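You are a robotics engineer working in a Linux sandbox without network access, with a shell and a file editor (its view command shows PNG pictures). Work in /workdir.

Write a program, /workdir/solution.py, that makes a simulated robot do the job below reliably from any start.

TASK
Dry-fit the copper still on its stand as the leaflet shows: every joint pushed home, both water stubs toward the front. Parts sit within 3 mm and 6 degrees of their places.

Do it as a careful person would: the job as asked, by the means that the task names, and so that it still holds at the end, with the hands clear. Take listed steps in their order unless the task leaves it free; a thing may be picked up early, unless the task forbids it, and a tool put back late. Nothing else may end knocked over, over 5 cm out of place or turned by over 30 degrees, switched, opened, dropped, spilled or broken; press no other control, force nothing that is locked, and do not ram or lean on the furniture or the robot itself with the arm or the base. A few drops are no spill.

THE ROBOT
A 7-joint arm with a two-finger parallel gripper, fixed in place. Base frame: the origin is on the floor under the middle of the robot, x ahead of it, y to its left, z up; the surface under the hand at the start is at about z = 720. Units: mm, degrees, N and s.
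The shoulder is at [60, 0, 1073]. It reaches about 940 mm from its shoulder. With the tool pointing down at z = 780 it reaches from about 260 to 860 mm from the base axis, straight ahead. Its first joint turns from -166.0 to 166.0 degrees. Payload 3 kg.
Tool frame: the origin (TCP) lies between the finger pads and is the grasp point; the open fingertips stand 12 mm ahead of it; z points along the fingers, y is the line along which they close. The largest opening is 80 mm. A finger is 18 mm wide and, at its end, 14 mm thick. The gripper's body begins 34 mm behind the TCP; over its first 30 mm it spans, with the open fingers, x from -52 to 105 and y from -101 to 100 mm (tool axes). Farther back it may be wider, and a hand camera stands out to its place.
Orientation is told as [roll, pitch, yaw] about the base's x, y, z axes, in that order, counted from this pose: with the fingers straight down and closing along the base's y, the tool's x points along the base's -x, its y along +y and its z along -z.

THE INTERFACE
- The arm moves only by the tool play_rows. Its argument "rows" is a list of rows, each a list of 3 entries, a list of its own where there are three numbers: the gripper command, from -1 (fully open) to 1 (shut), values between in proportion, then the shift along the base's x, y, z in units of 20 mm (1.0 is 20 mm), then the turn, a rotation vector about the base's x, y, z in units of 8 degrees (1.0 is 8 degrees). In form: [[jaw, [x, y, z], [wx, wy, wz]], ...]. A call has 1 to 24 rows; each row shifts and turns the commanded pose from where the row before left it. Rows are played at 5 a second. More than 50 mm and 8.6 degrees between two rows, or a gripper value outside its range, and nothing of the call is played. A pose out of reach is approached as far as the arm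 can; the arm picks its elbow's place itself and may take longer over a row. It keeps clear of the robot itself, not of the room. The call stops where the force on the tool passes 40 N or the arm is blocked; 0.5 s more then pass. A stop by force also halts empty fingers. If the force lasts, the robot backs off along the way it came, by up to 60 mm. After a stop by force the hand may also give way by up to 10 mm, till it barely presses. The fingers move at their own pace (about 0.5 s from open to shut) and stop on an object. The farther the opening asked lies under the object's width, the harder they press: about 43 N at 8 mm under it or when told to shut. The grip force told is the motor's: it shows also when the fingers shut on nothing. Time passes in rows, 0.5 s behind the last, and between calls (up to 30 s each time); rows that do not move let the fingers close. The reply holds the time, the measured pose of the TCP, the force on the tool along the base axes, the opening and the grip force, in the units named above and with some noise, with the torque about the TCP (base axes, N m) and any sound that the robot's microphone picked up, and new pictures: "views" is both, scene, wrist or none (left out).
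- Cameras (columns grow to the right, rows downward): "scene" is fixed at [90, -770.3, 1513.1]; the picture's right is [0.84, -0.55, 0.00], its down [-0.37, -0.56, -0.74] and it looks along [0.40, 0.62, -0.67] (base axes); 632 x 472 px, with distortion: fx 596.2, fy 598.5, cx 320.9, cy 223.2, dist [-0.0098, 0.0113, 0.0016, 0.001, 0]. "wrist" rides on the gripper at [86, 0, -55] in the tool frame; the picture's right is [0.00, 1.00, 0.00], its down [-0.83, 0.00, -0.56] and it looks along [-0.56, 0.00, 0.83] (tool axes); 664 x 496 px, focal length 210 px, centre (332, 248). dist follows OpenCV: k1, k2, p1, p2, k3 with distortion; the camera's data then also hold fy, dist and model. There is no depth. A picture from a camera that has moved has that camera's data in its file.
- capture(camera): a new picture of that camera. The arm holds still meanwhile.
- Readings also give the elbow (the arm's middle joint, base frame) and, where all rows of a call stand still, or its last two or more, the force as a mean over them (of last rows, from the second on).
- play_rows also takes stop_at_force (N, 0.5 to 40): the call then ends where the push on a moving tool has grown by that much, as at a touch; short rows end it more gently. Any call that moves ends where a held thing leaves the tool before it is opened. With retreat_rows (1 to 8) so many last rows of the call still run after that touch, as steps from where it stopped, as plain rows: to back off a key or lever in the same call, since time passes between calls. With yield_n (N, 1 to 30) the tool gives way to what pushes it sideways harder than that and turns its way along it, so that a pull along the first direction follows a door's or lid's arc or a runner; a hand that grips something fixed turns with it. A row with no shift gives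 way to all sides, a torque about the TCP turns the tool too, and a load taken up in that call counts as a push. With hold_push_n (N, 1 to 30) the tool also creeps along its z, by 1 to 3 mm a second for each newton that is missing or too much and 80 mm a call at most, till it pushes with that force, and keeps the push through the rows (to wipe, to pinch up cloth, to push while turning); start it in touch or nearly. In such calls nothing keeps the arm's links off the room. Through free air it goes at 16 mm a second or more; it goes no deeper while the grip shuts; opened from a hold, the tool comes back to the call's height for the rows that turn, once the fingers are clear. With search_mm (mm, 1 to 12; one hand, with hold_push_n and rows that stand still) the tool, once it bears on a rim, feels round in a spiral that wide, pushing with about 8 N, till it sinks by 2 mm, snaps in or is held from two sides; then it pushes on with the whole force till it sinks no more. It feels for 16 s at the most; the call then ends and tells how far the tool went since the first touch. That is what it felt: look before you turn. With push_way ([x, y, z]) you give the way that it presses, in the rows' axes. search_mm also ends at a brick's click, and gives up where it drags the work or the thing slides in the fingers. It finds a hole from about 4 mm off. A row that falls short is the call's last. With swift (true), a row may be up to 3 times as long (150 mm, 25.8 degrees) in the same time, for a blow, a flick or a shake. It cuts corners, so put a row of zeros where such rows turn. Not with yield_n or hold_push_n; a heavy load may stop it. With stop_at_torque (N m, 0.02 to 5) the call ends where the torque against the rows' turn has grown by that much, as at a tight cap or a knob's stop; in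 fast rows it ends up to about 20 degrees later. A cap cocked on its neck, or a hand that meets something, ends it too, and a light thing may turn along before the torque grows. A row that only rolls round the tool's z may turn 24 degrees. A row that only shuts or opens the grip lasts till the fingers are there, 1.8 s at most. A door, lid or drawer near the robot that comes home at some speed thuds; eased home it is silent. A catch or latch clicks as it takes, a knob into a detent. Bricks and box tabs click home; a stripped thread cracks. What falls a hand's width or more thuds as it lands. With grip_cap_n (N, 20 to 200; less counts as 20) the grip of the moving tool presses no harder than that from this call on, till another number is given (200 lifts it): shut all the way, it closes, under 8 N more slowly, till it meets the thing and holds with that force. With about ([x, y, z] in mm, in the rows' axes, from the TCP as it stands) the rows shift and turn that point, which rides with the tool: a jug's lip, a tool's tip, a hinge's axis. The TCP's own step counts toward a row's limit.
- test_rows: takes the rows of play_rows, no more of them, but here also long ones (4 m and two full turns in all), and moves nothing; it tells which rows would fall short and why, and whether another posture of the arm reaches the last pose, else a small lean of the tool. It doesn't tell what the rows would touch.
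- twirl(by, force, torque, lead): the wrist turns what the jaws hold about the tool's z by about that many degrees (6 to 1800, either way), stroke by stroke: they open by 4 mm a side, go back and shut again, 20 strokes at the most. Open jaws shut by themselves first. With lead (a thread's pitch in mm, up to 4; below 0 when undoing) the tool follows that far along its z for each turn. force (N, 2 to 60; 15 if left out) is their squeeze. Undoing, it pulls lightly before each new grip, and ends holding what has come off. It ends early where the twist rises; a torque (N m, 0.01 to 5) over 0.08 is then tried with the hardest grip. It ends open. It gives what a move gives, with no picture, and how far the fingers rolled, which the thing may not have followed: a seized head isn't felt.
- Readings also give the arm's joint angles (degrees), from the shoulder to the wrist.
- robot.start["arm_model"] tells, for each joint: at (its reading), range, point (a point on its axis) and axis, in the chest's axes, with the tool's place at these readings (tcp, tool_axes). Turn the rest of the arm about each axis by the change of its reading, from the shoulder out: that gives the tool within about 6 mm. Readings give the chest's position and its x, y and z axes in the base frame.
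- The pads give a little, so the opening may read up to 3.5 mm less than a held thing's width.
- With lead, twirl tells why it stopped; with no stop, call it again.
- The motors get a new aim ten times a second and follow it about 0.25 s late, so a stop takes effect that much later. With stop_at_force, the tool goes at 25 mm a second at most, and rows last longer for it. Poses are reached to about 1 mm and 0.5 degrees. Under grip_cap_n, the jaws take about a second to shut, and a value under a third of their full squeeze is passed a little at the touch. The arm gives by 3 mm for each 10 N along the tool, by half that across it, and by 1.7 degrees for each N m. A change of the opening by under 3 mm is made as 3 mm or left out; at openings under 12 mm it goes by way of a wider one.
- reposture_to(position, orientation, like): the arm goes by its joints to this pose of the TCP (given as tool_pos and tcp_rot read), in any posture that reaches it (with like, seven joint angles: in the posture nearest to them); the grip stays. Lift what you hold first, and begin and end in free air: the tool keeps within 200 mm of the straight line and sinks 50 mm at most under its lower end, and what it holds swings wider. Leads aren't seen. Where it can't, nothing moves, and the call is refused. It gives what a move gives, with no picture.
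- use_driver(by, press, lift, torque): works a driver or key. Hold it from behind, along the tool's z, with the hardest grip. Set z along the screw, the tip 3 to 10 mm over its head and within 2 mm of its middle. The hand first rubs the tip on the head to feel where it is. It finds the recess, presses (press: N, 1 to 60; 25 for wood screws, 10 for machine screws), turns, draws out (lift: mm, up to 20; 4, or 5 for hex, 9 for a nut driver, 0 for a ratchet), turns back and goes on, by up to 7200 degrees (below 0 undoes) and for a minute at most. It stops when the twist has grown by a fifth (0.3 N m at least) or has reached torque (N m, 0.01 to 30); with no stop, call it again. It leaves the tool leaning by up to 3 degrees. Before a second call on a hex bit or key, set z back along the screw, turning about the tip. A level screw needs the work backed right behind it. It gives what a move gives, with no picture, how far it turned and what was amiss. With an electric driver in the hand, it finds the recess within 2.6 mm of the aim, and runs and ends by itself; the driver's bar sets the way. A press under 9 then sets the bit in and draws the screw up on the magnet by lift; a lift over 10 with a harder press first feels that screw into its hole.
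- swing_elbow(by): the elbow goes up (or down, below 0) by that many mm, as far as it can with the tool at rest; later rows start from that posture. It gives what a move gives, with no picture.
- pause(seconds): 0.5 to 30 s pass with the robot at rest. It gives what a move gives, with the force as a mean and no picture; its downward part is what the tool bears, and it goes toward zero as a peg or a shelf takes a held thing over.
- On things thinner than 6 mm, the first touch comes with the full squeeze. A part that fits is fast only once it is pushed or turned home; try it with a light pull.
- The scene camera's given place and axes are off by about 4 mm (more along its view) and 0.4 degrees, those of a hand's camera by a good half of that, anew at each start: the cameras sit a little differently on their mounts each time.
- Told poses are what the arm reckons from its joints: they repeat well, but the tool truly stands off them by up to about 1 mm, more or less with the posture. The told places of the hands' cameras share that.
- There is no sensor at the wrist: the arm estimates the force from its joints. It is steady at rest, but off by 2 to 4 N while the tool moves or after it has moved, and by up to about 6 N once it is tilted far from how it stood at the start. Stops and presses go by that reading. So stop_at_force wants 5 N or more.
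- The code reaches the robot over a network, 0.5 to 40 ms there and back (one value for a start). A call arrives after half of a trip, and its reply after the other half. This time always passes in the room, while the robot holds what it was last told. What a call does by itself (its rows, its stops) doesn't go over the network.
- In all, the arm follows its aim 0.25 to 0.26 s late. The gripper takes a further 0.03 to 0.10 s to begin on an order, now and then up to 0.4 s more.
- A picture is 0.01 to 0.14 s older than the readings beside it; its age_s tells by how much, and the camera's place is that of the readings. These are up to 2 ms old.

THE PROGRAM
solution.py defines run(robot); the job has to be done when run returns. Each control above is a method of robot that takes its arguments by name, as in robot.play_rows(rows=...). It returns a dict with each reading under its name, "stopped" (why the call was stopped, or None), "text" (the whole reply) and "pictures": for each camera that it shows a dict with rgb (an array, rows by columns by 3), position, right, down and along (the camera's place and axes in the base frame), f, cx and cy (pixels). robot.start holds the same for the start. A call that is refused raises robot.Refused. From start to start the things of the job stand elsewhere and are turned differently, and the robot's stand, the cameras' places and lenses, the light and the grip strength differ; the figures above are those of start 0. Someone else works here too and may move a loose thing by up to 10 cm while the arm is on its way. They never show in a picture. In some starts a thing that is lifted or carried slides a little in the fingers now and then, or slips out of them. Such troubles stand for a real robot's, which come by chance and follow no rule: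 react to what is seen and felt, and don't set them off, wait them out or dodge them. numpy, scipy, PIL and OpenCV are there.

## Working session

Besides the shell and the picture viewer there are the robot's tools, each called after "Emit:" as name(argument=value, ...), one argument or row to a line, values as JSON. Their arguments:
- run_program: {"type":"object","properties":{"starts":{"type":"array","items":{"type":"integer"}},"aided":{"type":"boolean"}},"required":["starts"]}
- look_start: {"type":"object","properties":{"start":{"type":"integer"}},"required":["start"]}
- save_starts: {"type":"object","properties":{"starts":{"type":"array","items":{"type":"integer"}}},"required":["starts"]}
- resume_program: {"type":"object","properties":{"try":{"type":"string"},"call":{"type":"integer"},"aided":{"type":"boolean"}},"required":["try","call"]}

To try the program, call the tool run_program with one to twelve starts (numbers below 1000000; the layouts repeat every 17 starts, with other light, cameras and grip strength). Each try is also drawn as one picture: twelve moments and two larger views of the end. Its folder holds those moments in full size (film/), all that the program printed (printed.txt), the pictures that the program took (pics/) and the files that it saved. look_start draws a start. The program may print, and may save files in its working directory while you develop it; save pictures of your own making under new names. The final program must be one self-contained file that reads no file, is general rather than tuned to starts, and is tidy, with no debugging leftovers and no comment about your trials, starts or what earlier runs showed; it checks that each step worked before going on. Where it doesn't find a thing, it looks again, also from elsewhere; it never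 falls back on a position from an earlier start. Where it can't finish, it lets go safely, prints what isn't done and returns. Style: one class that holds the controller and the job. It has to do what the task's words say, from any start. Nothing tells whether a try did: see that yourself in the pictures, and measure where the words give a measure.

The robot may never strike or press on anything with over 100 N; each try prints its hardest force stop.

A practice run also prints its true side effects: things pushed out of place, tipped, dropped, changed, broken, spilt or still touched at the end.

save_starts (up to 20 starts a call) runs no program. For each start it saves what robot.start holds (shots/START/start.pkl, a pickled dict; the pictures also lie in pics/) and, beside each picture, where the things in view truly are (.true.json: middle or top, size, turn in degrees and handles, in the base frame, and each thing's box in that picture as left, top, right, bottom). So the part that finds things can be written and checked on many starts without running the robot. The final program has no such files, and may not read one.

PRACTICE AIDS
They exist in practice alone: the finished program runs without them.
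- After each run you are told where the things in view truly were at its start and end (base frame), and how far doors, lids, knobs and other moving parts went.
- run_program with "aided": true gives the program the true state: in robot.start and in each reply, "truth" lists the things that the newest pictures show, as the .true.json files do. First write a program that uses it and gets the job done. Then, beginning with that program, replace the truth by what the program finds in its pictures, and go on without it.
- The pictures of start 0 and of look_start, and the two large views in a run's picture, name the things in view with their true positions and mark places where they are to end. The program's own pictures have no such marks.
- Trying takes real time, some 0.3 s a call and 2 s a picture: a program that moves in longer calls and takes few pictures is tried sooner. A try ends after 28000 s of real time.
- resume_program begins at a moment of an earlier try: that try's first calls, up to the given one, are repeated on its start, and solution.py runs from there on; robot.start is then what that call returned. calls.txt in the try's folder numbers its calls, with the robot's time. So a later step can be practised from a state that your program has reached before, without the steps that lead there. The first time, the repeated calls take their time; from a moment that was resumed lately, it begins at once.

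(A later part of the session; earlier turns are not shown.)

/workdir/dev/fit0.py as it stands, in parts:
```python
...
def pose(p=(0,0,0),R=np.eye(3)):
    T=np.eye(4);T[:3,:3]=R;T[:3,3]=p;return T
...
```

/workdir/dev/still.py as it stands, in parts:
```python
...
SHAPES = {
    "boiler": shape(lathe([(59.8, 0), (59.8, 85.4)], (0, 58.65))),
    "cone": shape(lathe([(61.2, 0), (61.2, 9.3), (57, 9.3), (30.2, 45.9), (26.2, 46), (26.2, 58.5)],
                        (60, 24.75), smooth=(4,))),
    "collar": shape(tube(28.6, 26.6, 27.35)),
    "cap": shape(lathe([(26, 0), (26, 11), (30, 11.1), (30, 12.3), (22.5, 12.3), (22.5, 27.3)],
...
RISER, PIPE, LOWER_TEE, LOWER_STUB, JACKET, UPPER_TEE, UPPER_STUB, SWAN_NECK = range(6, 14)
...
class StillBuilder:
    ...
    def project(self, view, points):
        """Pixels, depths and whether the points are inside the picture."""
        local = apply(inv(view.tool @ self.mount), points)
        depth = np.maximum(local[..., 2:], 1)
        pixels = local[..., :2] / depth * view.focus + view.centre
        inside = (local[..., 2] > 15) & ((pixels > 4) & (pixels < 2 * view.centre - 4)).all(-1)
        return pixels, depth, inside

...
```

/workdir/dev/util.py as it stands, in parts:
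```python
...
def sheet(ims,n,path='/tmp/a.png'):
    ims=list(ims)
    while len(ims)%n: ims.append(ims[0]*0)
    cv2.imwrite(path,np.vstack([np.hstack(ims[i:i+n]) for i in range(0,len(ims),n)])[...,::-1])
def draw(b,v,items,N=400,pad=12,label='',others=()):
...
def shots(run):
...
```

```bash
cd /workdir; cat dev/odd.sh; cat dev/util.py; sed 's/  */ /g' runs/019_start103/log.txt | grep -v "held\|TRUTH" | cut -c1-210 | sed -n 18,110p
```

```text
#!/bin/bash
# odd.sh RUNPREFIX [width] [maxlines]: unusual lines
for d in /workdir/runs/$1*; do echo "## $(basename $d) $(grep "TRUTH copper stub" $d/log.txt | awk '{printf "%s ", $8}')"; sed 's/  */ /g; s/ F \[[^]]*\]$//; s/ [0-9]*s [0-9]*r v/ v/; s/np.float64//g; s/ (the readings are.*//; s/; the commanded.*//' $d/log.txt | grep -E "SETBACK|STRAYED|STOP|SOUND|SLID|NOT HOME|stock|missing \['|staging|Traceback|Error|plug [1-9]" | cut -c1-${2:-130} | head -${3:-12}; done
import sys,json,pickle,time,glob; sys.path.insert(0,'/workdir/dev')
from still import *
np.set_printoptions(precision=2,suppress=True,linewidth=200)
def start(s): return pickle.load(open(f'/workdir/shots/{s}/start.pkl','rb'))
def builder(s,cls=None): return (cls or StillBuilder)(Record(start=start(s),Refused=RuntimeError))
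def things(s):
    out=[]
    for c in ('scene','wrist'):
        for t in json.load(open(f'/workdir/shots/{s%17}/pics/000_{c}.true.json'))['things']:
            if not any(o['name']==t['name'] and o['centre']==t['centre'] for o in out): out.append(t)
    return out
def true_kit(s):
    T=things(s);p=[t for t in T if t['name']=='long condenser pipe'][0]
    K=turn(Z,p['yaw']);o=np.array([*p['centre'][:2],732])-apply(K,(295,75,0))
    k=inv(K)@shift(o);l=k[:3,3];l[:2]=np.round(l[:2]/5)*5 if p['yaw']==-90 else l[:2]
    return shift(apply(K,l))@K
def sheet(ims,n,path='/tmp/a.png'):
    ims=list(ims)
    while len(ims)%n: ims.append(ims[0]*0)
    cv2.imwrite(path,np.vstack([np.hstack(ims[i:i+n]) for i in range(0,len(ims),n)])[...,::-1])
def draw(b,v,items,N=400,pad=12,label='',others=()):
    ms=[m for m in (b.edges(body,T,v,3,others) for body,T in items) if m]
    o=np.zeros((N,N,3),np.uint8)
    if not ms: return o
    uv=np.concatenate([m.pixels for m in ms]);lo=np.maximum(uv.min(0)-pad,0).astype(int);hi=(uv.max(0)+pad).astype(int)
    im=np.clip(v.rgb[lo[1]:hi[1],lo[0]:hi[0]],0,255).astype(np.uint8);K=N/max(im.shape[:2])
    im=cv2.resize(im,None,fx=K,fy=K,interpolation=cv2.INTER_CUBIC)
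    for m in ms:
        r,w=b.match(m,np.zeros(len(m.points)),.7)
        for p,ww in zip((m.pixels-lo+.5)*K-.5,w): cv2.circle(im,(int(p[0]*16),int(p[1]*16)),13,(0,255,0) if ww>.4 else (0,120,255),-1,cv2.LINE_AA,4)
    o[:im.shape[0],:im.shape[1]]=im[:N,:N];cv2.putText(o,label,(4,14),0,.5,(255,255,0),1);return o
def survey(s):
    d=pickle.load(open(glob.glob(f'/workdir/runs/0[01][890]_start{s}/survey.pkl')[0],'rb'))
    b=StillBuilder(Record(start=d['start'],Refused=RuntimeError)); b.kit=d['kit']
    return b,[b.view(p,r) for p,r,t in d['views']],d
KIND={'riveted copper boiler':'boiler','vapour cone':'cone','still collar':'collar','still cap':'cap','column tube':'column','column reducer':'reducer','copper stub':'stub','long condenser pipe':'pipe','water jacket':'jacket','jacket tee':'tee','swan neck':'swan neck'}
def all_things(s,d=None):
    d=d or survey(s)[2];out=[]
    for t in things(s)+[t for p,r,T in d['views'] for t in T]:
        if not any(o['name']==t['name'] and norm(np.subtract(o['centre'],t['centre']))<8 for o in out): out.append(t)
    return out
def shots(run):
    d=pickle.load(open(glob.glob(f'/workdir/runs/{run}*')[0]+'/shots.pkl','rb'))
    for s in d['shots']: s['pic']['rgb']=cv2.imdecode(s['pic']['rgb'],1)
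    s=d['shots'][0]; st=dict(s['reading'],pictures=dict(wrist=s['pic']),**d['start'])
    b=StillBuilder(Record(start=st,Refused=RuntimeError))
    def at(i,state=None):
        s=d['shots'][i]; vars(b).update(pickle.loads(s['state'])); b.clutter=np.float64(b.clutter); b.reading=s['reading']
        return b.view(s['pic'],s['reading'])
    return b,at,d['shots']
def err(kind,pose,truth):
    local=SHAPES[kind].points;c=apply(pose,(local.min(0)+local.max(0))/2)
    same=[t for t in truth if KIND.get(t['name'])==kind]
    return c-min(same,key=lambda t:norm(c-t['centre']))['centre'] if same else np.full(3,np.nan)
[48 62s 90r v13] plan boiler 0.59 [ 0. 59.2 73. ] [ 0. 0. -1.] -165 F [ 0. -0. 1.]
[55 76s 99r v15] measure boiler 0.62 [-0.32 -0.26 -0.03] [-0. 0. 0.] | est-true [0.06 0.58 0.79] yaw 1.0/-45 tilt 0/0.0 F [-0. 2. -0.]
[59 81s 104r v15] gripped 2.70 1.20 [-0.07 0.01 0.21] [0.07 0.12 0.21] F [ 1. -2. 1.]
[72 99s 126r v18] enter 12 [0. 0. 0.] 7.17 [-0.14 0.08] F [ 0. -1. -1.]
[74 102s 132r v18] push 12 0.17 True F [ 0. -0. -1.]
[81 109s 140r v20] inspect boiler [0.61 0.6 0.22 0.55] [0.36 0.5 0.45] [ 0.1 -0.1 -164.98] | est-true [0.85 0.43 0.92] yaw -164.0/150 tilt 0/0.1 F [ 2. -3. -2.]
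[81 109s 140r v20] === checkpoint 1 F [ 2. -3. -2.]
[81 109s 140r v20] plan vapour cone 0.70 [ 0. 0. 60.] [ 0. 0. -1.] -330 F [ 2. -3. -2.]
[88 120s 150r v22] measure cone 0.71 [-0.11 0.17 -0.18] [-0. 0. -0.] | est-true [ 0.19 0.81 -0.13] yaw -80.0/-135 tilt 0/0.0 F [ 0. 3. -1.]
[92 126s 157r v22] gripped 53.00 52.40 [-0.39 -0.21 -0.12] [ 0.12 -0.07 0.08] F [ 0. -1. 2.]
[100 137s 176r v25] measure boiler 0.78 [0.43 0.2 0.01] [ 0.03 -0.01 -0. ] | est-true [1.27 0.61 0.93] yaw -164.0/150 tilt 0/0.1 F [ 2. 2. -1.]
[105 143s 186r v25] enter 8.40 [0. 0. 0.] 3.22 [0.2 0.31] F [ 0. -1. 2.]
[106 146s 196r v25] push 12 -0.48 True F [-0. -1. 2.]
[113 153s 204r v27] inspect vapour cone [0.78 0.76 0.73 0.71] [ 0.33 0.34 -0.31] [-0.01 -0.08 29.99] | est-true [ 0.46 -0.05 0.17] yaw -125.0/-180 tilt 0/0.2 F [-0. 1. 1.]
[113 153s 204r v27] === checkpoint 2 F [-0. 1. 1.]
[113 153s 205r v27] plan collar 0.76 [ 0. 0. 19.] [ 0. 0. -1.] -15 F [-0. 1. 1.]
[125 169s 216r v29] measure collar 0.69 [-0.13 0.01 -0.3 ] [-0. 0. 0.] | est-true [0.29 0.27 0.18] yaw -45.0/-45 tilt 0/0.0 F [-1. -1. 0.]
[132 177s 221r v29] gripped 56.60 57.20 [0.51 0.53 0.32] [ 0.17 -0.15 0.21] F [ 1. 0. -0.]
[135 181s 226r v30] SETBACK the collar slipped out of the fingers F [ 3. -0. 1.]
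[166 209s 259r v39] stock: gone ['collar'] found [('collar', np.float64(1.68))] F [ 1. -1. -0.]
[166 209s 259r v39] found collar 1.68 [319.71 643.08 731.8 ] [-0. 0. 1.] | est-true [0.71 0.08 0.1 ] yaw -55.0/-45 tilt 0/0.0 F [ 1. -1. -0.]
[166 209s 259r v39] missing [] F [ 1. -1. -0.]
[166 209s 259r v39] === checkpoint 2 F [ 1. -1. -0.]
[166 209s 259r v39] plan collar 0.77 [ 0. 0. 19.] [ 0. 0. -1.] 195 F [ 1. -1. -0.]
[173 221s 269r v41] measure collar 0.64 [-0.32 0.09 0.34] [ 0. -0. 0.] | est-true [0.39 0.17 0.44] yaw -55.0/-45 tilt 0/0.0 F [-0. -2. -1.]
[177 226s 275r v41] gripped 56.20 57.20 [0.31 0.13 0.26] [0. 0. 0.11] F [ 2. -0. 1.]
[186 236s 296r v44] measure cone 0.78 [-0.28 0.02 -0.18] [-0.04 0.14 -0. ] | est-true [ 0.25 -0.01 -0.02] yaw -125.0/-180 tilt 0/0.0 F [ 0. -1. 3.]
[190 242s 303r v44] enter 12.50 [0. 0. 0.] 7.38 [0.04 0.2 ] F [ 1. -1. 1.]
[192 245s 311r v44] push 12 0.38 True F [-0. 0. 2.]
[199 252s 319r v46] inspect collar [0.67 0.66 0.62 0.62] [ 0.16 -0.12 0.21] [ 0.26 -0.33 -165. ] | est-true [0.36 0.92 0.25] yaw 4.0/15 tilt 0/0.3 F [ 1. -2. 1.]
[199 252s 319r v46] === checkpoint 3 F [ 1. -2. 1.]
[199 252s 320r v46] plan cap 0.51 [ 0. 0. 26.] [ 0. 0. -1.] 270 F [ 1. -2. 1.]
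 STOP 200 the force on the tool passed its limit at 40 N (the readings are from after the stop); the commanded pose is now the measured one
[200 254s 322r v46] SETBACK the force on the tool passed its limit at 40 N (the readings are from after the stop); the commanded pose is now the measured one F [ 2. -0. 1.]
[230 284s 358r v55] stock: gone [] found [] F [ 1. -2. 1.]
[230 284s 358r v55] missing [] F [ 1. -2. 1.]
[230 284s 358r v55] === checkpoint 3 F [ 1. -2. 1.]
[230 284s 358r v55] plan cap 0.77 [ 0. 0. 26.] [ 0. 0. -1.] 75 F [ 1. -2. 1.]
[238 297s 370r v57] measure cap 0.71 [-0.08 0.07 -0.22] [-0. 0. 0.] | est-true [1.09 0.11 0.58] yaw -45.0/-45 tilt 0/0.0 F [-1. -0. 0.]
[242 303s 377r v57] gripped 43.70 45 [ 0.01 -0.11 0.67] [-0.15 0.17 -0.09] F [ 1. -1. 4.]
[253 320s 406r v60] measure collar 0.74 [-1.41 -0.68 0.12] [-0. -0.02 0. ] | est-true [0.94 0.24 0.37] yaw -1.0/15 tilt 0/0.3 F [-1. -2. -0.]
[255 324s 411r v60] enter 11.40 [0. 0. 0.] 6.41 [0.33 0.19] F [ 1. -0. 3.]
[257 327s 423r v60] push 12 0.40 True F [-0. -2. 2.]
[264 334s 432r v62] inspect cap [0.7 0.68 0.65 0.64] [0.88 0.32 0.03] [-0.01 0.06 75.1 ] | est-true [0.77 0.55 0.95] yaw 90.0/90 tilt 0/0.2 F [ 0. -3. 0.]
[264 334s 432r v62] === checkpoint 4 F [ 0. -3. 0.]
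[264 334s 433r v62] plan column tube 0.78 [ 0. 0. 66.] [ 0. 0. -1.] 60 F [ 0. -3. 0.]
[271 344s 443r v64] measure column 0.70 [0.25 0.05 0.02] [-0. 0. 0.] | est-true [0.64 0.26 0.29] yaw -81.0/-45 tilt 0/0.0 F [ 0. -2. -1.]
[275 350s 449r v64] gripped 41.00 41 [-0.14 0.14 -0.14] [-0.19 -0.12 0.21] F [ 1. -2. 2.]
 SOUND 278 ['heard: thud']
[278 354s 458r v65] SETBACK the column slipped out of the fingers F [-0. -2. 1.]
[309 386s 493r v74] stock: gone ['column'] found [('column', np.float64(2.11))] F [0. 0. 0.]
[309 386s 493r v74] found column 2.11 [436.41 226.91 731.72] [0. 0. 1.] | est-true [ 0.41 -0.09 -0.13] yaw -66.0/-45 tilt 0/0.0 F [0. 0. 0.]
[309 386s 493r v74] missing [] F [0. 0. 0.]
[309 386s 493r v74] === checkpoint 4 F [0. 0. 0.]
[309 386s 493r v74] plan column tube 0.79 [ 0. 0. 66.] [ 0. 0. -1.] 105 F [0. 0. 0.]
[317 400s 505r v76] measure column 0.70 [-0.07 0.24 0.71] [ 0. -0. -0.] | est-true [0.34 0.16 0.57] yaw -66.0/-45 tilt 0/0.0 F [-0. -2. -0.]
[321 405s 510r v76] gripped 41.00 41 [ 0.16 0.34 -0.32] [0. 0. 0.21] F [2. 0. 2.]
[334 424s 535r v79] measure cap 0.73 [ 0.34 -0.08 0.19] [ 0. -0.02 -0. ] | est-true [1.1 0.47 1.14] yaw 90.0/90 tilt 0/0.3 F [ 0. -0. -1.]
[338 429s 540r v79] enter 15.30 [0. 0. 0.] 10.52 [ 0.14 -0.19] F [ 1. 1. -0.]
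[340 433s 547r v79] push 12 0.01 True F [ 1. -2. 2.]
[347 440s 554r v81] inspect column tube [0.69 0.66 0.38 0.62] [-0.72 -0.61 -0.22] [ -0.41 0.03 105. ] | est-true [0.31 0.88 0.43] yaw 174.0/-165 tilt 0/0.1 F [-1. 1. -1.]
[347 440s 554r v81] === checkpoint 5 F [-1. 1. -1.]
[347 440s 555r v81] plan reducer 0.19 [ 0. 0. 64.] [ 0. 0. -1.] 90 F [-1. 1. -1.]
[354 448s 561r v83] measure reducer 0.74 [-0.02 0.31 0.16] [-0. 0. 0.] | est-true [0.34 0.81 0.2 ] yaw -45.0/-45 tilt 0/0.0 F [-0. 0. 1.]
[358 454s 565r v83] gripped 18.30 18.10 [-0.34 -0.41 0.2 ] [ 0.05 -0.19 0.01] F [-0. -0. 2.]
[366 465s 578r v86] measure column 0.76 [0.39 0.05 0.42] [ 0.03 -0.02 -0. ] | est-true [0.68 0.91 0.85] yaw 174.0/-165 tilt 0/0.1 F [2. 2. 1.]
[368 468s 582r v86] enter 27.60 [0. 0. 0.] 22.76 [0.26 0.45] F [-1. -0. 0.]
[370 473s 590r v86] push 12 -0.34 True F [1. 2. 1.]
[377 480s 597r v88] inspect reducer [0.73 0.71 0.17 0.55] [-0.2 0.16 -0.47] [-0.07 0.2 90. ] | est-true [0.5 0.08 0.93] yaw -75.0/-75 tilt 0/0.1 F [ 1. 0. -0.]
[377 480s 597r v88] === checkpoint 6 F [ 1. 0. -0.]
[377 480s 598r v88] plan riser stub 0.52 [ 0. 0. 38.] [ 0. 0. -1.] -45 F [ 1. 0. -0.]
 STOP 378 the force on the tool passed its limit at 40 N (the readings are from after the stop); the commanded pose is now the measured one
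[378 482s 600r v88] SETBACK the force on the tool passed its limit at 40 N (the readings are from after the stop); the commanded pose is now the measured one F [ 1. -1. -0.]
[409 513s 630r v97] is_gone? jacket 0.13 3 F [-0. 1. -0.]
[409 513s 631r v97] is_gone? stub 0.17 4 F [-0. 1. -0.]
[409 513s 631r v97] is_gone? stub 0.32 4 F [-0. 1. -0.]
[409 513s 632r v97] is_gone? stub 0.34 4 F [-0. 1. -0.]
[409 513s 632r v97] is_gone? tee 0.19 4 F [-0. 1. -0.]
[409 513s 632r v97] is_gone? tee 0.24 3 F [-0. 1. -0.]
[409 513s 633r v97] is_gone? reducer 0.22 3 F [-0. 1. -0.]
[409 513s 690r v97] stock: gone ['jacket', 'stub', 'tee', 'tee', 'reducer'] found [('jacket', np.float64(1.89)), ('stub', np.float64(1.87)), ('tee', np.float64(1.98)), ('tee', np.float64(1.61))] F [-0. 1. -0.]
[418 536s 760r v100] found jacket 1.84 [742.33 205.91 731.82] [-0. 0. 1.] | est-true [ 0.33 -0.09 -0.18] yaw -43.0/-45 tilt 0/0.0 F [-0. 0. 2.]
[418 536s 760r v100] found stub 1.83 [684.94 149.67 731.99] [-0. 0. 1.] | est-true [ 0.94 -0.33 -0.01] yaw -45.0/-45 tilt 0/0.0 F [-0. 0. 2.]
[418 536s 760r v100] found tee 1.96 [569.06 261.78 789.97] [ 0. 0. -1.] | est-true [ 1.15 -0.33 0.13] yaw -45.0/-45 tilt 180/179.9 F [-0. 0. 2.]
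[418 536s 760r v100] found tee 1.64 [628.13 78.05 732.04] [-0. 0. 1.] | est-true [ 0.56 -0.65 -0.11] yaw -113.0/-111 tilt 0/0.0 F [-0. 0. 2.]
[418 536s 760r v100] missing ['reducer'] F [-0. 0. 2.]
[418 536s 760r v100] === checkpoint 5 F [-0. 0. 2.]
[418 536s 760r v100] SETBACK no reducer was found F [-0. 0. 2.]
[448 579s 798r v109] is_gone? pipe 0.31 4 F [ 1. -1. -1.]
[448 579s 798r v109] is_gone? stub 0.32 4 F [ 1. -1. -1.]
[448 579s 799r v109] is_gone? stub 0.31 4 F [ 1. -1. -1.]
[448 579s 801r v109] is_gone? column 0.17 2 F [ 1. -1. -1.]
[448 579s 801r v109] is_gone? cap 0.19 4 F [ 1. -1. -1.]
```

```bash
cd /workdir; cat > /tmp/tr.py <<'E'
import sys,pickle,glob,numpy as np
np.set_printoptions(precision=1,suppress=True,linewidth=220)
d=pickle.load(open(glob.glob(f'/workdir/runs/{sys.argv[1]}*')[0]+'/shots.pkl','rb'))
a,b=int(sys.argv[2]),int(sys.argv[3])
for c,name,kw,r in d['trace']:
    if a<=c<=b: print(c,name[:9],{k:(np.round(v,0).tolist() if isinstance(v,list) else v) for k,v in kw.items()},r['t'],np.array(r['joint angles']) if r['joint angles'] else None,r['tool_pos'],r['tcp_rot'],r['contact_force'],r['width'],(r['stopped'] or '')[:30])
E
cp /tmp/tr.py dev/tr.py; python3 dev/tr.py 019_start103 198 203;  python3 dev/tr.py 019_start103 376 381; grep -n "^ *\(200\|378\)\b" runs/019_start103/calls.txt | cut -c1-400; ls runs/019_start103 runs/019_start103/film
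```

```text
198 capture {'camera': 'wrist'} None None None None None None 
199 play_rows {} 252.4 [ 51.   13.6   4.5 122.5  -1.8  43.9  41.6] [382.6, 467.3, 933.9] [-0.2, -0.1, 15.0] [1.4, -1.7, 1.3] 79.2 
200 reposture {'position': [248.0, 560.0, 821.0], 'orientation': [0.0, -0.0, 0.0], 'like': [77.0, 30.0, -6.0, 118.0, 5.0, 33.0, 68.0]} 254.0 [ 58.5  18.2   1.6 121.    0.2  41.   49.7] [347.1, 501.6, 903.3] [0.3, 0.6, 10.3] [1.9, -0.3, 1.3] 79.2 the force on the tool passed i
201 play_rows {} 254.8 [ 58.4  18.2   1.7 121.1   0.3  40.8  49.5] [347.4, 501.4, 903.5] [0.5, 0.6, 10.3] [1.5, -0.5, 0.2] 79.2 
202 play_rows {} 256.3 [ 58.   13.3   2.  119.7   0.4  47.   49.4] [347.9, 501.4, 953.2] [0.5, 0.6, 10.3] [0.5, 0.2, -0.5] 79.2 
203 play_rows {} 257.8 [ 57.6   9.2   2.4 117.2   0.5  53.6  49.5] [347.6, 501.4, 1003.5] [0.5, 0.5, 10.3] [0.4, -0.2, -2.4] 79.2 
376 capture {'camera': 'wrist'} None None None None None None 
377 play_rows {} 479.8 [  49.4    4.     6.1  115.4   -0.6   60.6 -109.2] [382.1, 467.3, 1058.9] [0.0, 0.1, 165.1] [0.8, 0.3, -0.4] 40.6 
378 reposture {'position': [690.0, 166.0, 894.0], 'orientation': [0.0, -0.0, 90.0], 'like': [18.0, 30.0, -4.0, 104.0, 2.0, 46.0, -77.0]} 482.0 [ 25.1  24.   -0.4 105.8   1.   50.4 -83.8] [639.9, 267.9, 938.0] [0.3, -0.6, 107.9] [1.4, -1.4, -0.3] 40.6 the force on the tool passed i
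379 play_rows {} 482.9 [ 25.1  23.9  -0.4 105.9   1.1  50.4 -83.8] [639.6, 267.8, 938.3] [0.3, -0.6, 107.8] [-0.6, -1.3, 0.5] 60.5 
380 play_rows {} 484.4 [ 24.7  20.2  -0.1 103.6   0.8  56.4 -83.7] [640.0, 267.3, 988.5] [0.3, -0.6, 107.8] [0.4, -1.4, -1.1] 60.5 
381 play_rows {} 486.0 [ 24.4  17.2   0.2 100.3   0.7  62.7 -83.5] [639.9, 267.3, 1039.4] [0.2, -0.6, 107.8] [-0.6, -1.7, -1.9] 60.5 
200:200 254.0 s reposture_to
378:378 482.0 s reposture_to
runs/019_start103:
calls.txt
film
film.png
log.txt
pics
printed.txt
shots.pkl
solution.py
state0.pkl
state1.pkl
state2.pkl
state3.pkl
state4.pkl
state5.pkl
state6.pkl

runs/019_start103/film:
00_0s.png
01_44s.png
02_80s.png
03_102s.png
04_148s.png
05_209s.png
06_290s.png
07_405s.png
08_557s.png
09_670s.png
10_785s.png
11_911s.png
```

```bash
cd /workdir; sed 's/  */ /g; s/ F \[[^]]*\]$//; s/ [0-9]*s [0-9]*r v/ v/; s/np.float64//g' runs/019_start115/log.txt | grep -v "TRUTH\|is_gone" | awk -F'[][ ]' '($2>=535 && $2<=680)||$2=="STOP"' | cut -c1-200 | head -30;  grep "TRUTH swan" runs/019_start115/log.txt; echo; sed 's/  */ /g; s/ F \[[^]]*\]$//; s/ [0-9]*s [0-9]*r v/ v/; s/np.float64//g' runs/019_start119/log.txt | grep -v "TRUTH\|is_gone\|checkpoint" | awk '/plan reducer/{p=1} p' | cut -c1-190 | head -60
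```

```text
[540 v108] measure swan neck 0.80 [ 1.11 -0.95 0.78] [ 0. 0.01 -0.15] | est-true [ 1.35 -0.93 1.6 ] yaw -67.0/113 tilt 0/0.0
[544 v108] gripped 15.00 15.60 [ 0.05 -0.17 0.25] [-0. 0. 0.13]
[545 v109] held swan neck 0.55 0.76
 STOP 547 stopped in row 15: the held thing left the tool; the commanded pose is now the measured one
[547 v109] SETBACK the swan neck slipped out of the fingers
[578 v118] stock: gone ['swan neck'] found [('swan neck', (1.65))]
[578 v118] found swan neck 1.65 [368.61 491.27 749.58] [-0. -1. -0.] | est-true [ 0.53 0.22 -1.43] yaw -1.0/-0 tilt 94/90.0
[578 v118] missing []
[578 v118] === checkpoint 13
[578 v118] SETBACK no way to bring the swan neck to its seat
[609 v127] stock: gone ['swan neck'] found [('swan neck', (1.57))]
[609 v127] found swan neck 1.57 [368.32 491.09 749.97] [-0.01 -1. -0. ] | est-true [ 0.17 0.04 -1.04] yaw -1.0/-0 tilt 94/90.0
[609 v127] missing []
[609 v127] === checkpoint 13
[609 v127] SETBACK no way to bring the swan neck to its seat
[640 v136] stock: gone ['swan neck'] found [('swan neck', (1.59))]
[640 v136] found swan neck 1.59 [369.03 491.28 749.26] [-0.01 -1. -0. ] | est-true [ 0.9 0.23 -1.76] yaw -1.0/-0 tilt 94/90.1
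[640 v136] missing []
[640 v136] === checkpoint 13
[640 v136] SETBACK no way to bring the swan neck to its seat
[671 v145] stock: gone ['swan neck'] found [('swan neck', (1.73))]
[671 v145] found swan neck 1.73 [368.53 491.39 749.89] [-0.01 -1. -0. ] | est-true [ 0.38 0.34 -1.12] yaw -1.0/-0 tilt 94/90.0
[671 v145] missing []
[671 v145] === checkpoint 13
[671 v145] SETBACK no way to bring the swan neck to its seat
TRUTH swan neck [368.0, 473.0, 751.0] -1.0 94 [739.0, 762.0]

[351 v83] plan reducer 0.79 [ 0. 0. 64.] [ 0. 0. -1.] -75
[358 v85] measure reducer 0.78 [-0.37 -0.16 -0.8 ] [0. 0. 0.] | est-true [-0.67 -0.34 -1.01] yaw -90.0/-90 tilt 0/0.0
[362 v85] gripped 18.60 18.10 [-0.03 -0.16 -0.49] [-0.19 0.12 -0.09]
[363 v86] held reducer 0.55 0.77
 STOP 365 stopped in row 4: the held thing left the tool; the commanded pose is now the measured one
[365 v86] SETBACK the reducer slipped out of the fingers
[397 v95] stock: gone ['reducer'] found [('reducer', (1.15))]
[417 v101] found reducer 1.23 [428.06 143.82 754.98] [ 0.84 0.55 -0. ] | est-true [-0.44 0.36 2.86] yaw -55.0/123 tilt 110/90.2
[417 v101] missing []
[417 v101] plan reducer 1.35 [ 0. 0. 64.] [ 0.79 0. -0.62] -105
[423 v103] measure reducer 0.25 [ 1.34 0.41 -2.37] [ 0. -0. 0.41] | est-true [0.77 0.98 0.49] yaw -55.0/123 tilt 110/90.2
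[423 v103] SETBACK a part is no longer where it was
[453 v112] stock: gone ['reducer'] found [('reducer', (1.31))]
[471 v118] found reducer 1.27 [427.92 143.06 753.84] [ 0.83 0.55 -0. ] | est-true [-0.79 -0.08 1.71] yaw -55.0/124 tilt 110/90.2
[471 v118] missing []
[471 v118] plan reducer 1.55 [ 0. 0. 64.] [-0.91 0. -0.42] 330
[479 v120] measure reducer 0.32 [-3.67 -1.95 -0.25] [-0.03 0.05 0.23] | est-true [-4.54 -1.92 1.42] yaw -55.0/124 tilt 110/90.3
[479 v120] SETBACK a part is no longer where it was
[513 v129] stock: gone ['reducer'] found [('reducer', (1.34))]
[531 v135] found reducer 1.26 [427.77 143.72 753.82] [ 0.85 0.53 -0. ] | est-true [-0.47 -0.14 1.69] yaw -55.0/122 tilt 110/90.2
[531 v135] missing []
[531 v135] plan reducer 1.71 [ 0. 0. 64.] [ 0.98 0. -0.17] -90
[537 v137] measure reducer 0.25 [-2.41 -0.74 0.54] [ 0.02 -0.03 -0.55] | est-true [-2.71 -1.16 2.25] yaw -55.0/122 tilt 110/90.2
[537 v137] SETBACK a part is no longer where it was
[568 v146] stock: gone ['reducer'] found [('reducer', (1.21))]
[586 v152] found reducer 1.21 [427.45 143.56 753.38] [ 0.84 0.55 -0. ] | est-true [-1.11 0.19 1.28] yaw -55.0/123 tilt 110/90.2
[586 v152] missing []
[586 v152] plan reducer 2.06 [ 0. 0. 22.] [ 0.79 0. -0.62] -105
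[592 v154] measure reducer 0.29 [ 1.49 1.59 -1.02] [-0.02 0.04 -3.47] | est-true [1.45 0.03 0.24] yaw -55.0/120 tilt 110/90.2
[592 v154] SETBACK a part is no longer where it was
[622 v163] stock: gone ['reducer'] found [('reducer', (1.29))]
[640 v169] found reducer 1.27 [428.17 143.16 754.14] [ 0.83 0.56 -0. ] | est-true [-0.7 0.26 1.99] yaw -55.0/124 tilt 110/90.2
[640 v169] missing []
[640 v169] plan reducer 2.40 [ 0. 0. 22.] [-0.91 0. -0.42] 330
[649 v171] measure reducer 0.29 [-1.29 -0.41 1.55] [-0.08 0.11 -0.23] | est-true [-1.91 -0.26 3.46] yaw -55.0/124 tilt 110/90.4
[649 v171] SETBACK a part is no longer where it was
[684 v180] stock: gone ['reducer'] found [('reducer', (1.33))]
[704 v186] found reducer 1.24 [427.26 144.13 753.47] [ 0.85 0.52 -0. ] | est-true [-0.69 -0.19 1.36] yaw -55.0/121 tilt 110/90.2
[704 v186] missing []
[704 v186] plan reducer 2.05 [ 0. 0. 64.] [-1. 0. -0.] 135
[712 v188] measure reducer 0.29 [ 0.51 -0.53 -0.59] [-0.04 0.06 1.68] | est-true [-0.71 0.12 0.73] yaw -55.0/123 tilt 110/90.3
[712 v188] SETBACK a part is no longer where it was
[717 v188] STRAYED reposture [ -11. -0. 40. 140. -3. 42. -122.] [ -27. -1. 56. 140. -2. 42. -122.]
[748 v197] stock: gone ['reducer'] found [('reducer', (1.15))]
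[766 v203] found reducer 1.21 [427.14 143.67 753.31] [ 0.85 0.53 -0. ] | est-true [-1.04 -0.29 1.23] yaw -55.0/122 tilt 110/90.1
[766 v203] missing []
```

```bash
cd /workdir; python3 - <<'E'
import sys; sys.path.insert(0,'dev')
from util import *
b,at,S=shots('019_start115')
print([(i,s['call']) for i,s in enumerate(S) if 535<s['call']<600])
idx=[i for i,s in enumerate(S) if 535<s['call']<600]
ims=[]
for i in [idx[0],idx[2],idx[-6],idx[-5]]:
    v=at(i); ims.append(np.clip(v.rgb,0,255).astype(np.uint8))
sheet(ims,2)
E
```

```text
[(106, 537), (107, 539), (108, 545), (109, 554), (110, 557), (111, 560), (112, 563), (113, 566), (114, 569), (115, 572), (116, 575), (117, 578), (118, 584), (119, 587), (120, 590), (121, 593), (122, 597)]
```

View /tmp/a.png

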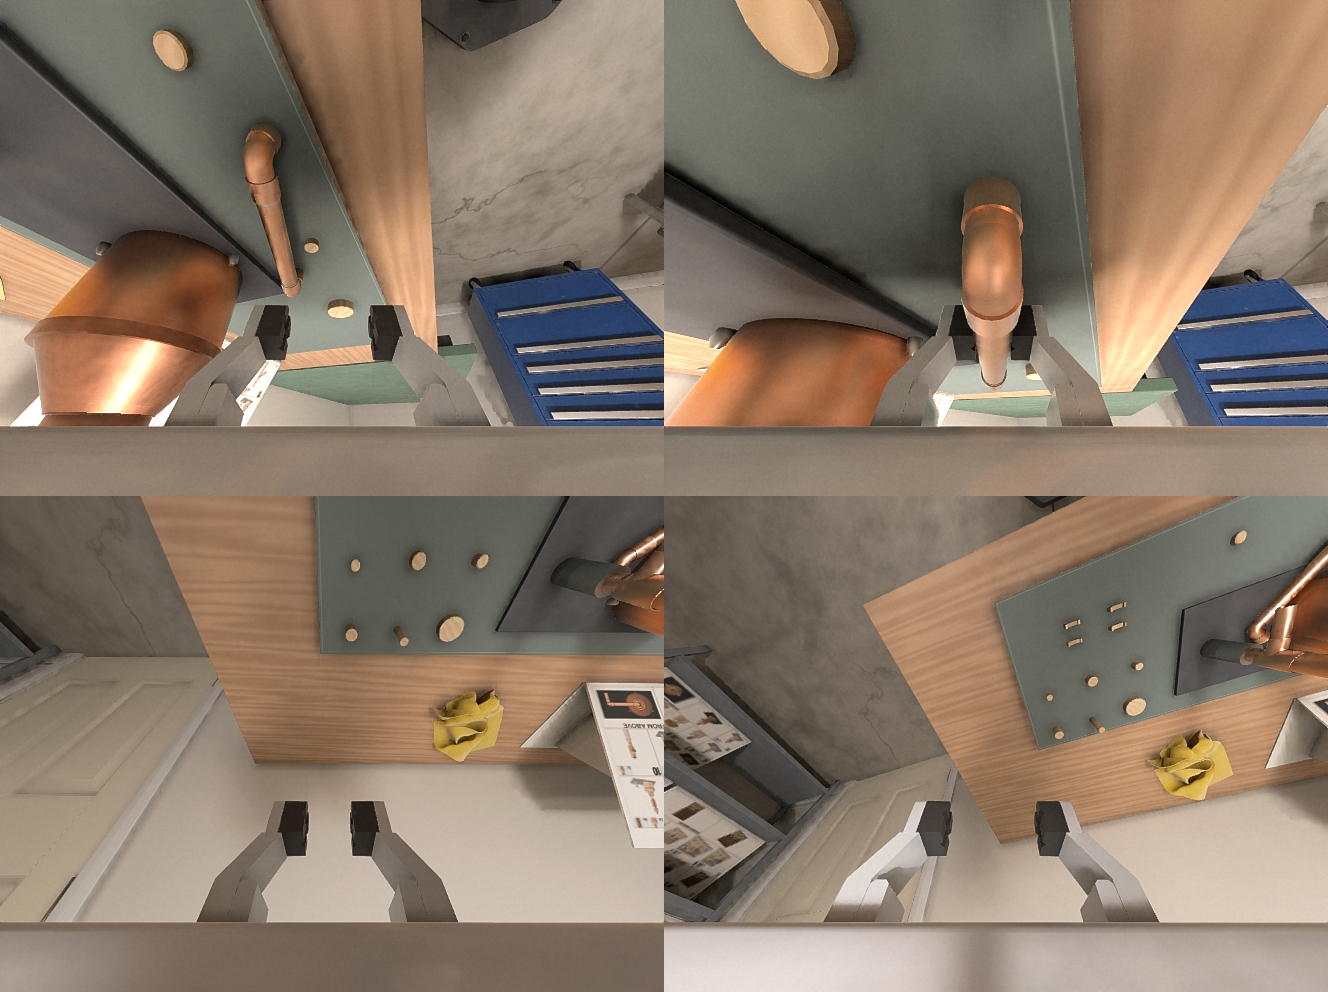

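```bash
cd /workdir; python3 dev/tr.py 019_start115 545 549; python3 - <<'E'
import sys; sys.path.insert(0,'dev')
from util import *
b,at,S=shots('019_start115')
at(118); part=[p for p in b.parts if p.kind=='swan neck'][0]; pose=part.pose.copy(); print(inv(b.kit)@pose)
ims=[]
for i in range(109,118):
    v=at(i); px,_,ins=b.project(v,pose[:3,3])
    if ins: ims.append(draw(b,v,[(SHAPES['swan neck'],pose)],N=440,pad=60,label=str(i)))
sheet(ims[:3],3)
E
```

```text
545 capture {'camera': 'wrist'} None None None None None None 
546 play_rows {} 889.5 [ 54.4  21.7   7.2 140.5  46.6  12.6 -97.5] [308.9, 416.1, 794.1] [-0.1, -14.9, 113.3] [0.1, -1.5, -2.0] 15.0 
547 play_rows {} 893.4 [ 52.6  -7.4  -5.1 124.6  15.3  61.8 -90.1] [379.9, 404.4, 1094.1] [-0.1, -14.2, 130.5] [1.0, -1.8, 0.1] 0.0 stopped in row 15: the held th
548 play_rows {} 894.3 [ 52.5  -7.4  -5.  124.6  15.3  61.8 -90. ] [379.9, 404.3, 1094.2] [-0.1, -14.2, 130.4] [1.2, -2.1, 0.0] 20.0 
549 play_rows {} 895.8 [ 51.4  -9.3  -5.5 119.5  14.2  69.  -89.5] [388.0, 395.1, 1142.5] [0.0, -14.2, 130.4] [0.8, -1.3, -1.9] 20.0 
[[  0.71   0.01   0.7  -31.99]
 [  0.7    0.01  -0.71 -42.27]
 [ -0.01   1.    -0.    17.71]
 [  0.     0.     0.     1.  ]]
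```

View /tmp/a.png

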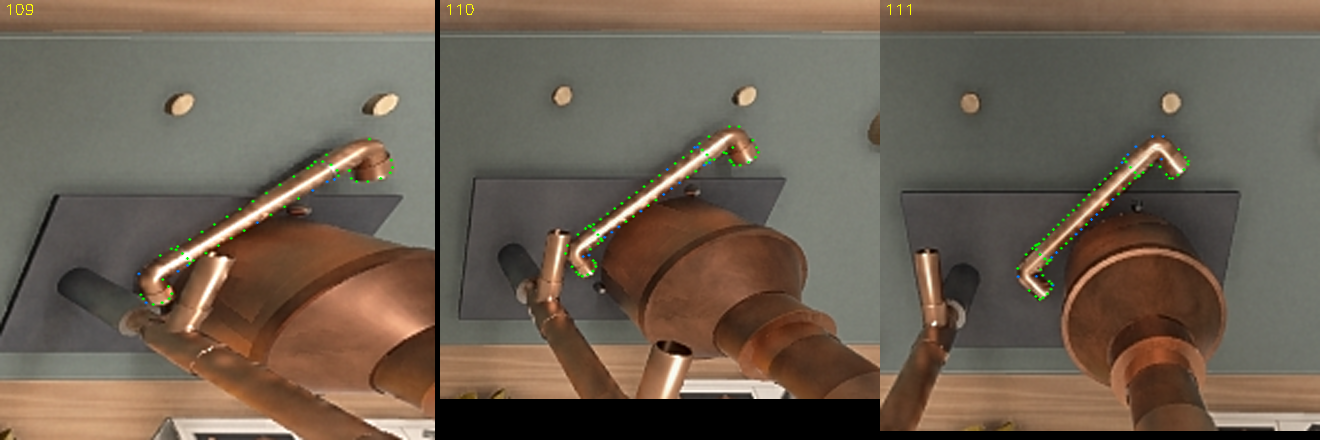

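```bash
cd /workdir; for d in runs/018_* runs/019_*; do echo "## $d $(grep -c SLID $d/log.txt) slid"; sed 's/  */ /g; s/ F \[[^]]*\]$//; s/ [0-9]*s [0-9]*r v/ v/; s/np.float64//g' $d/log.txt | awk '/slipped/{print; w=1; next} w&&/\] found /{print "      ->", $0; w=0}' | cut -c1-170; done; sed 's/  */ /g; s/ F \[[^]]*\]$//; s/ [0-9]*s [0-9]*r v/ v/; s/np.float64//g' runs/019_start116/log.txt | grep -v "TRUTH\|is_gone\|checkpoint" | awk '/plan upper tee/{p=1} p' | cut -c1-190 | head -34
```

```text
## runs/018_start102 1 slid
## runs/018_start103 0 slid
## runs/018_start104 3 slid
## runs/018_start105 4 slid
## runs/018_start108 5 slid
## runs/018_start109 4 slid
## runs/018_start114 2 slid
## runs/018_start117 5 slid
## runs/019_start103 0 slid
[135 v30] SETBACK the collar slipped out of the fingers
      -> [166 v39] stock: gone ['collar'] found [('collar', (1.68))]
[278 v65] SETBACK the column slipped out of the fingers
      -> [309 v74] stock: gone ['column'] found [('column', (2.11))]
## runs/019_start106 0 slid
## runs/019_start107 1 slid
## runs/019_start110 0 slid
## runs/019_start111 0 slid
## runs/019_start112 1 slid
## runs/019_start113 0 slid
[62 v16] SETBACK the boiler slipped out of the fingers
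      -> [92 v25] stock: gone ['boiler'] found [('boiler', (1.92))]
[173 v42] SETBACK the collar slipped out of the fingers
      -> [205 v51] stock: gone ['collar'] found [('collar', (2.07))]
[438 v98] SETBACK the tee slipped out of the fingers
      -> [469 v107] stock: gone ['tee'] found [('tee', (1.97))]
## runs/019_start115 1 slid
[547 v109] SETBACK the swan neck slipped out of the fingers
      -> [578 v118] stock: gone ['swan neck'] found [('swan neck', (1.65))]
## runs/019_start116 2 slid
[352 v71] SETBACK the pipe slipped out of the fingers
      -> [382 v80] stock: gone ['pipe'] found [('pipe', (1.99))]
## runs/019_start118 0 slid
## runs/019_start119 1 slid
[158 v37] SETBACK the cap slipped out of the fingers
      -> [189 v46] stock: gone ['cap'] found [('cap', (2.21))]
[286 v67] SETBACK the column slipped out of the fingers
      -> [320 v76] stock: gone ['column'] found [('column', (2.21))]
[365 v86] SETBACK the reducer slipped out of the fingers
      -> [397 v95] stock: gone ['reducer'] found [('reducer', (1.15))]
## runs/019_start120 0 slid
[568 v110] plan upper tee 5.27 [ 4. 0. 62.93] [-0.5 0. -0.87] 0
[577 v112] measure tee 0.64 [-0.22 -0.37 -0.32] [-0. 0. 7.79] | est-true [ 2.01 0.39 -0.69] yaw 94.0/70 tilt 0/0.0
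[584 v112] gripped 17.60 17.90 [-0.59 -0.82 -0.39] [ 0.29 -0.15 0.33]
[585 v113] held tee 0.55 0.45
[596 v115] measure pipe 0.74 [ 0. -0. 0.1] [-0.1 0.08 -0. ] | est-true [-0.17 1.35 -0.73] yaw -135.0/-45 tilt 0/0.2
[596 v115] measure jacket 0.75 [0.96 1.04 0.13] [ 0.15 -0.2 -0. ] | est-true [ 0.41 1.45 -1.25] yaw 0.0/-0 tilt 0/0.4
[596 v115] held tee 0.48 0.47
[601 v115] enter 94.10 [0. 0. 0.] 89.35 [ 0.18 -0.44]
[607 v115] enter 19 [ 0.63 -0.38 0. ] 13.38 [-0.07 0.35]
[609 v115] push 12 0.85 True
[616 v117] measure pipe 0.85 [-0. -0. -0.58] [-0.07 0.04 0. ] | est-true [-0.08 1.51 -1.31] yaw -135.0/-45 tilt 0/0.2
[616 v117] measure jacket 0.71 [-0.12 0.38 0.04] [ 0.27 -0.05 0. ] | est-true [ 0.23 1.54 -1.21] yaw 0.0/-0 tilt 0/0.6
[616 v117] inspect upper tee [0.64 0.61 0.35 0.41] [-0.09 -0.17 -0.28] [-0.28 0.12 -1.32] | est-true [-3.08 2.72 -1.58] yaw -110.0/-136 tilt 0/0.5
[616 v117] plan upper water stub 2.31 [ 0. 0. 23.] [-1. 0. -0.] 105
[622 v119] measure stub 0.63 [ 0.24 0.9 -0.37] [-0. -0. -0.] | est-true [ 0.35 0.78 -1.17] yaw -45.0/-140 tilt 90/90.0
[627 v119] gripped 14.70 15.80 [-0.05 0.02 -0.43] [-0.07 0.21 0.05]
[628 v120] held stub 0.55 0.62
[636 v122] measure tee 0.34 [ 0.59 1.03 -0.07] [ 0.78 -0.05 -10.45] | est-true [-3.33 4.36 -1.72] yaw -110.0/-147 tilt 0/0.5
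[636 v122] held stub 0.70 0.52
[638 v122] plug 0 7.52 8.77 True
[644 v124] measure tee 0.30 [0.54 1.43 0.19] [-0.58 0.47 -7.27] | est-true [-2.84 4.11 -1.31] yaw -109.0/-144 tilt 1/1.3
[644 v124] held stub 0.70 0.53
[649 v124] plug 1 7.59 8.77 True
[655 v126] measure tee 0.30 [0.93 1.41 0.06] [-0.3 0.37 -6.88] | est-true [-3.49 3.91 -1.47] yaw -109.0/-143 tilt 1/1.0
[655 v126] held stub 0.70 0.54
[658 v126] plug 2 7.81 8.77 True
[664 v128] measure tee 0.31 [0.06 0.52 0.37] [-0.67 0.13 -5.6 ] | est-true [-3.38 4.09 -1.15] yaw -108.0/-142 tilt 0/1.2
[664 v128] held stub 0.70 0.53
[667 v128] plug 3 7.50 8.77 True
[673 v130] measure tee 0.33 [0.12 0.33 0.43] [-1.21 0.26 -2.66] | est-true [-3.03 3.9 -1.03] yaw -105.0/-139 tilt 0/1.7
[673 v130] held stub 0.70 0.54
[675 v130] plug 4 7.44 8.77 True
[681 v132] measure tee 0.34 [1.54 2.8 2.07] [-2.25 0.16 -3.92] | est-true [-2.74 6.01 0.67] yaw -104.0/-140 tilt 0/2.7
[681 v132] held stub 0.70 0.53
```

```bash
cd /workdir; python3 - <<'E'
import sys; sys.path.insert(0,'dev')
from util import *
b,at,S=shots('019_start116')
ims=[]
for i in (110,111):
    at(112); pose=b.held.pose.copy(); v=at(i)
    ims.append(draw(b,v,[(SHAPES['tee'],pose)],N=330,pad=25,label=str(i)))
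v=at(112); ims.append(np.uint8(cv2.resize(np.clip(v.rgb[170:400,217:447],0,255),(330,330))))
v=at(113); ims.append(np.uint8(cv2.resize(np.clip(v.rgb[170:400,217:447],0,255),(330,330))))
for i in (115,116,120,121):
    at(118); pose=b.fitted[UPPER_TEE].pose.copy(); v=at(i)
    ims.append(draw(b,v,[(SHAPES['tee'],pose)],N=330,pad=25,label=str(i)))
sheet(ims,4)
E
grep "found tee" runs/019_start116/log.txt | cut -c1-150 | head -4
```

```text
[47 63s 91r v13] found tee 2.01 | est-true [ 0.07  0.63 -0.13] yaw -45.0/-45 tilt 180/179.9 F [ 0. -1. -1.]
[47 63s 91r v13] found tee 1.38 | est-true [-0.22  1.05 -0.06] yaw 94.0/93 tilt 0/0.0 F [ 0. -1. -1.]
[72 105s 141r v19] found tee 1.45 [770.74 303.03 731.78] [-0.  0.  1.] | est-true [ 3.12  0.36 -0.37] yaw 94.0/62 tilt 0/0.0 F [0. 0. 0.]
```

View /tmp/a.png

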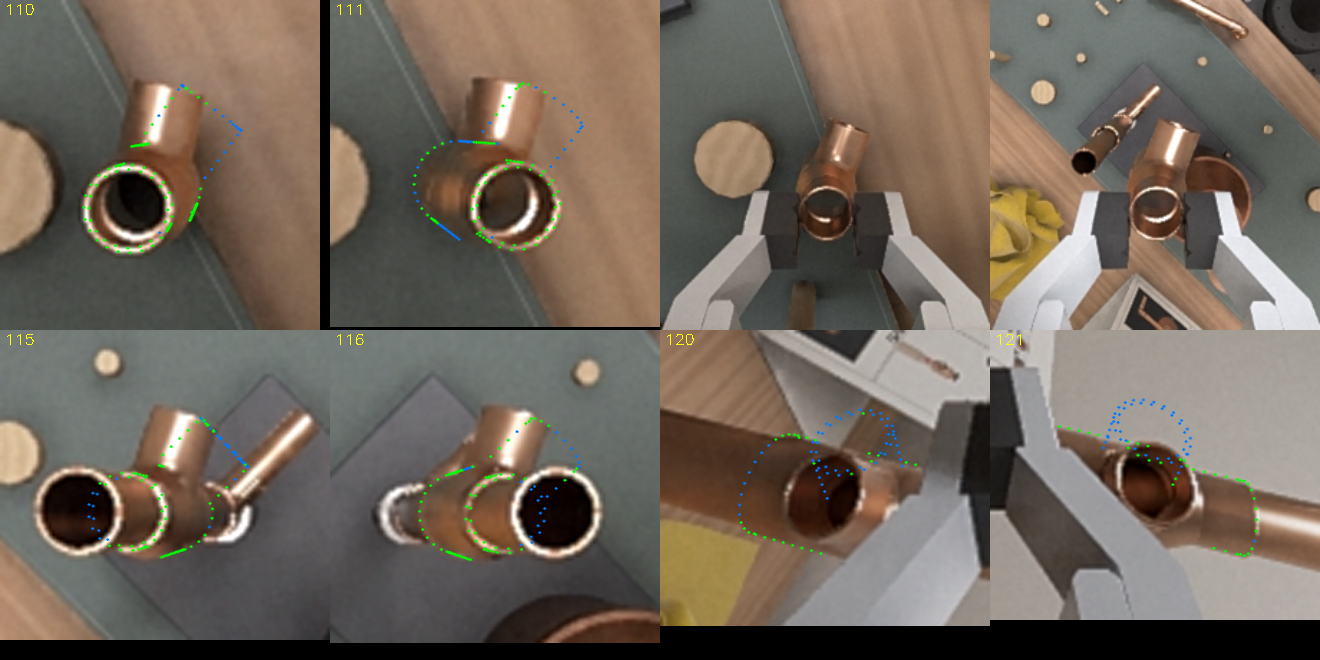

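```bash
cd /workdir; cat > /tmp/rp.py <<'E'
import sys,pickle,glob,numpy as np
np.set_printoptions(precision=0,suppress=True,linewidth=220)
R=[]
for f in sorted(glob.glob('/workdir/runs/019*/shots.pkl')):
    d=pickle.load(open(f,'rb')); last=None
    for c,name,kw,r in d['trace']:
        if not r['joint angles']: continue
        q=np.array(r['joint angles'])
        if name=='reposture_to':
            like=np.array(kw['like']); R.append((f.split('/')[-2][-3:],c,abs(like-last[0]).max(),abs(q-like).max(),r['t']-last[1],last[0],like,q,bool(r['stopped'])))
        last=(q,r['t'])
print(len(R))
e=np.array([r[3] for r in R]); print('err pct',np.percentile(e,[50,75,90,95,99,100]))
dist=np.array([r[2] for r in R]); t=np.array([r[4] for r in R])
for lo in (0,10,20,30,40,50,60):
    m=(dist>=lo)&(dist<lo+10)
    if m.any(): print(lo,m.sum(),'t',np.percentile(t[m],[10,50,90,100]).round(1).tolist(),'err',np.percentile(e[m],[50,90,100]).round(1).tolist())
for r in sorted(R,key=lambda r:-r[3])[:14]: print(r[0],r[1],round(r[2]),round(r[3]),round(r[4],1),*r[5:])
E
python3 /tmp/rp.py; grep -h "no longer" runs/018*/log.txt runs/019*/log.txt -c | xargs
```

```text
707
err pct [ 1.  2.  7. 12. 21. 32.]
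0 2 t [1.0, 1.1, 1.1, 1.1] err [2.7, 4.4, 4.9]
10 63 t [1.0, 1.1, 1.4, 1.9] err [0.7, 7.6, 14.1]
20 222 t [1.3, 1.5, 2.3, 4.6] err [1.3, 12.1, 26.4]
30 298 t [1.5, 1.6, 2.1, 31.8] err [1.1, 3.6, 32.3]
40 100 t [1.7, 1.9, 5.3, 31.7] err [1.4, 3.8, 22.4]
50 22 t [1.9, 2.0, 2.4, 4.5] err [1.2, 4.1, 13.4]
106 320 36 32 31.7 [  32.    1.   14.  116.   -0.   63. -104.] [  -4.   -1.   42.  110.    0.   70. -129.] [  28.   -1.   10.  110.    0.   70. -129.] False
112 204 29 26 1.5 [ 75.  -1. -22. 126.   2.  56.  -5.] [ 50.   1.   7. 130.  -0.  49. -19.] [ 76.   1. -20. 130.   1.  48. -19.] False
112 205 26 26 1.5 [ 76.   1. -20. 130.   1.  48. -19.] [ 50.   1.   7. 130.  -0.  49. -19.] [ 76.   1. -20. 130.   1.  48. -19.] False
112 206 26 26 1.5 [ 76.   1. -20. 130.   1.  48. -19.] [ 50.   1.   7. 130.  -0.  49. -19.] [ 76.   1. -20. 130.   1.  48. -19.] False
112 207 26 26 1.4 [ 76.   1. -20. 130.   1.  48. -19.] [ 50.   1.   7. 130.  -0.  49. -19.] [ 76.   1. -20. 130.   1.  48. -19.] False
113 238 44 22 2.4 [ 55.   5.  -4. 134.   1.  40.  -9.] [ 83.   1. -22. 131.   1.  48.  35.] [ 60.   1.   1. 131.   0.  48.  35.] False
111 371 45 21 31.7 [ 53.   2.  -2. 115.   0.  64.  50.] [ 29.  -1.  18. 110.   1.  71.   5.] [ 50.  -1.  -3. 110.   1.  71.   5.] False
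111 374 28 21 1.3 [ -4.  -3.  44. 110.   3.  71. -69.] [-25.  -0.  62. 112.  -0.  67. -97.] [ -5.   0.  42. 112.  -0.  67. -97.] False
112 203 45 20 1.8 [ 72.   5. -30. 122.   7.  58.  39.] [ 55.  -1.  -2. 126.   2.  56.  -6.] [ 75.  -1. -22. 126.   2.  56.  -5.] False
113 255 27 19 1.4 [ 81.   1. -23. 131.   1.  48. -37.] [ 60.   1.  -4. 132.   0.  48. -64.] [ 79.   1. -23. 132.   1.  48. -64.] False
103 200 26 19 1.6 [ 51.  14.   4. 122.  -2.  44.  42.] [ 77.  30.  -6. 118.   5.  33.  68.] [ 58.  18.   2. 121.   0.  41.  50.] True
115 499 42 16 1.9 [ 39.  -6.  -6. 122.  45.  44.  19.] [ 49.  -2. -26. 113.   2.  67. -20.] [ 33.  -2. -10. 113.   3.  67. -20.] False
112 346 27 16 1.3 [ 36.  -2.  -8. 123.   0.  59. -57.] [ 48.  -2. -27. 123.  -1.  59. -30.] [ 31.  -2. -11. 122.   0.  59. -31.] False
106 209 43 16 1.7 [  68.   10.   14.  112.  -28.   80. -103.] [  47.   -2.   33.  121.    1.   61. -145.] [  64.   -2.   17.  121.    0.   61. -145.] False
0 1 1 1 0 1 0 1 0 0 1 0 0 0 0 0 0 0 7 0
```

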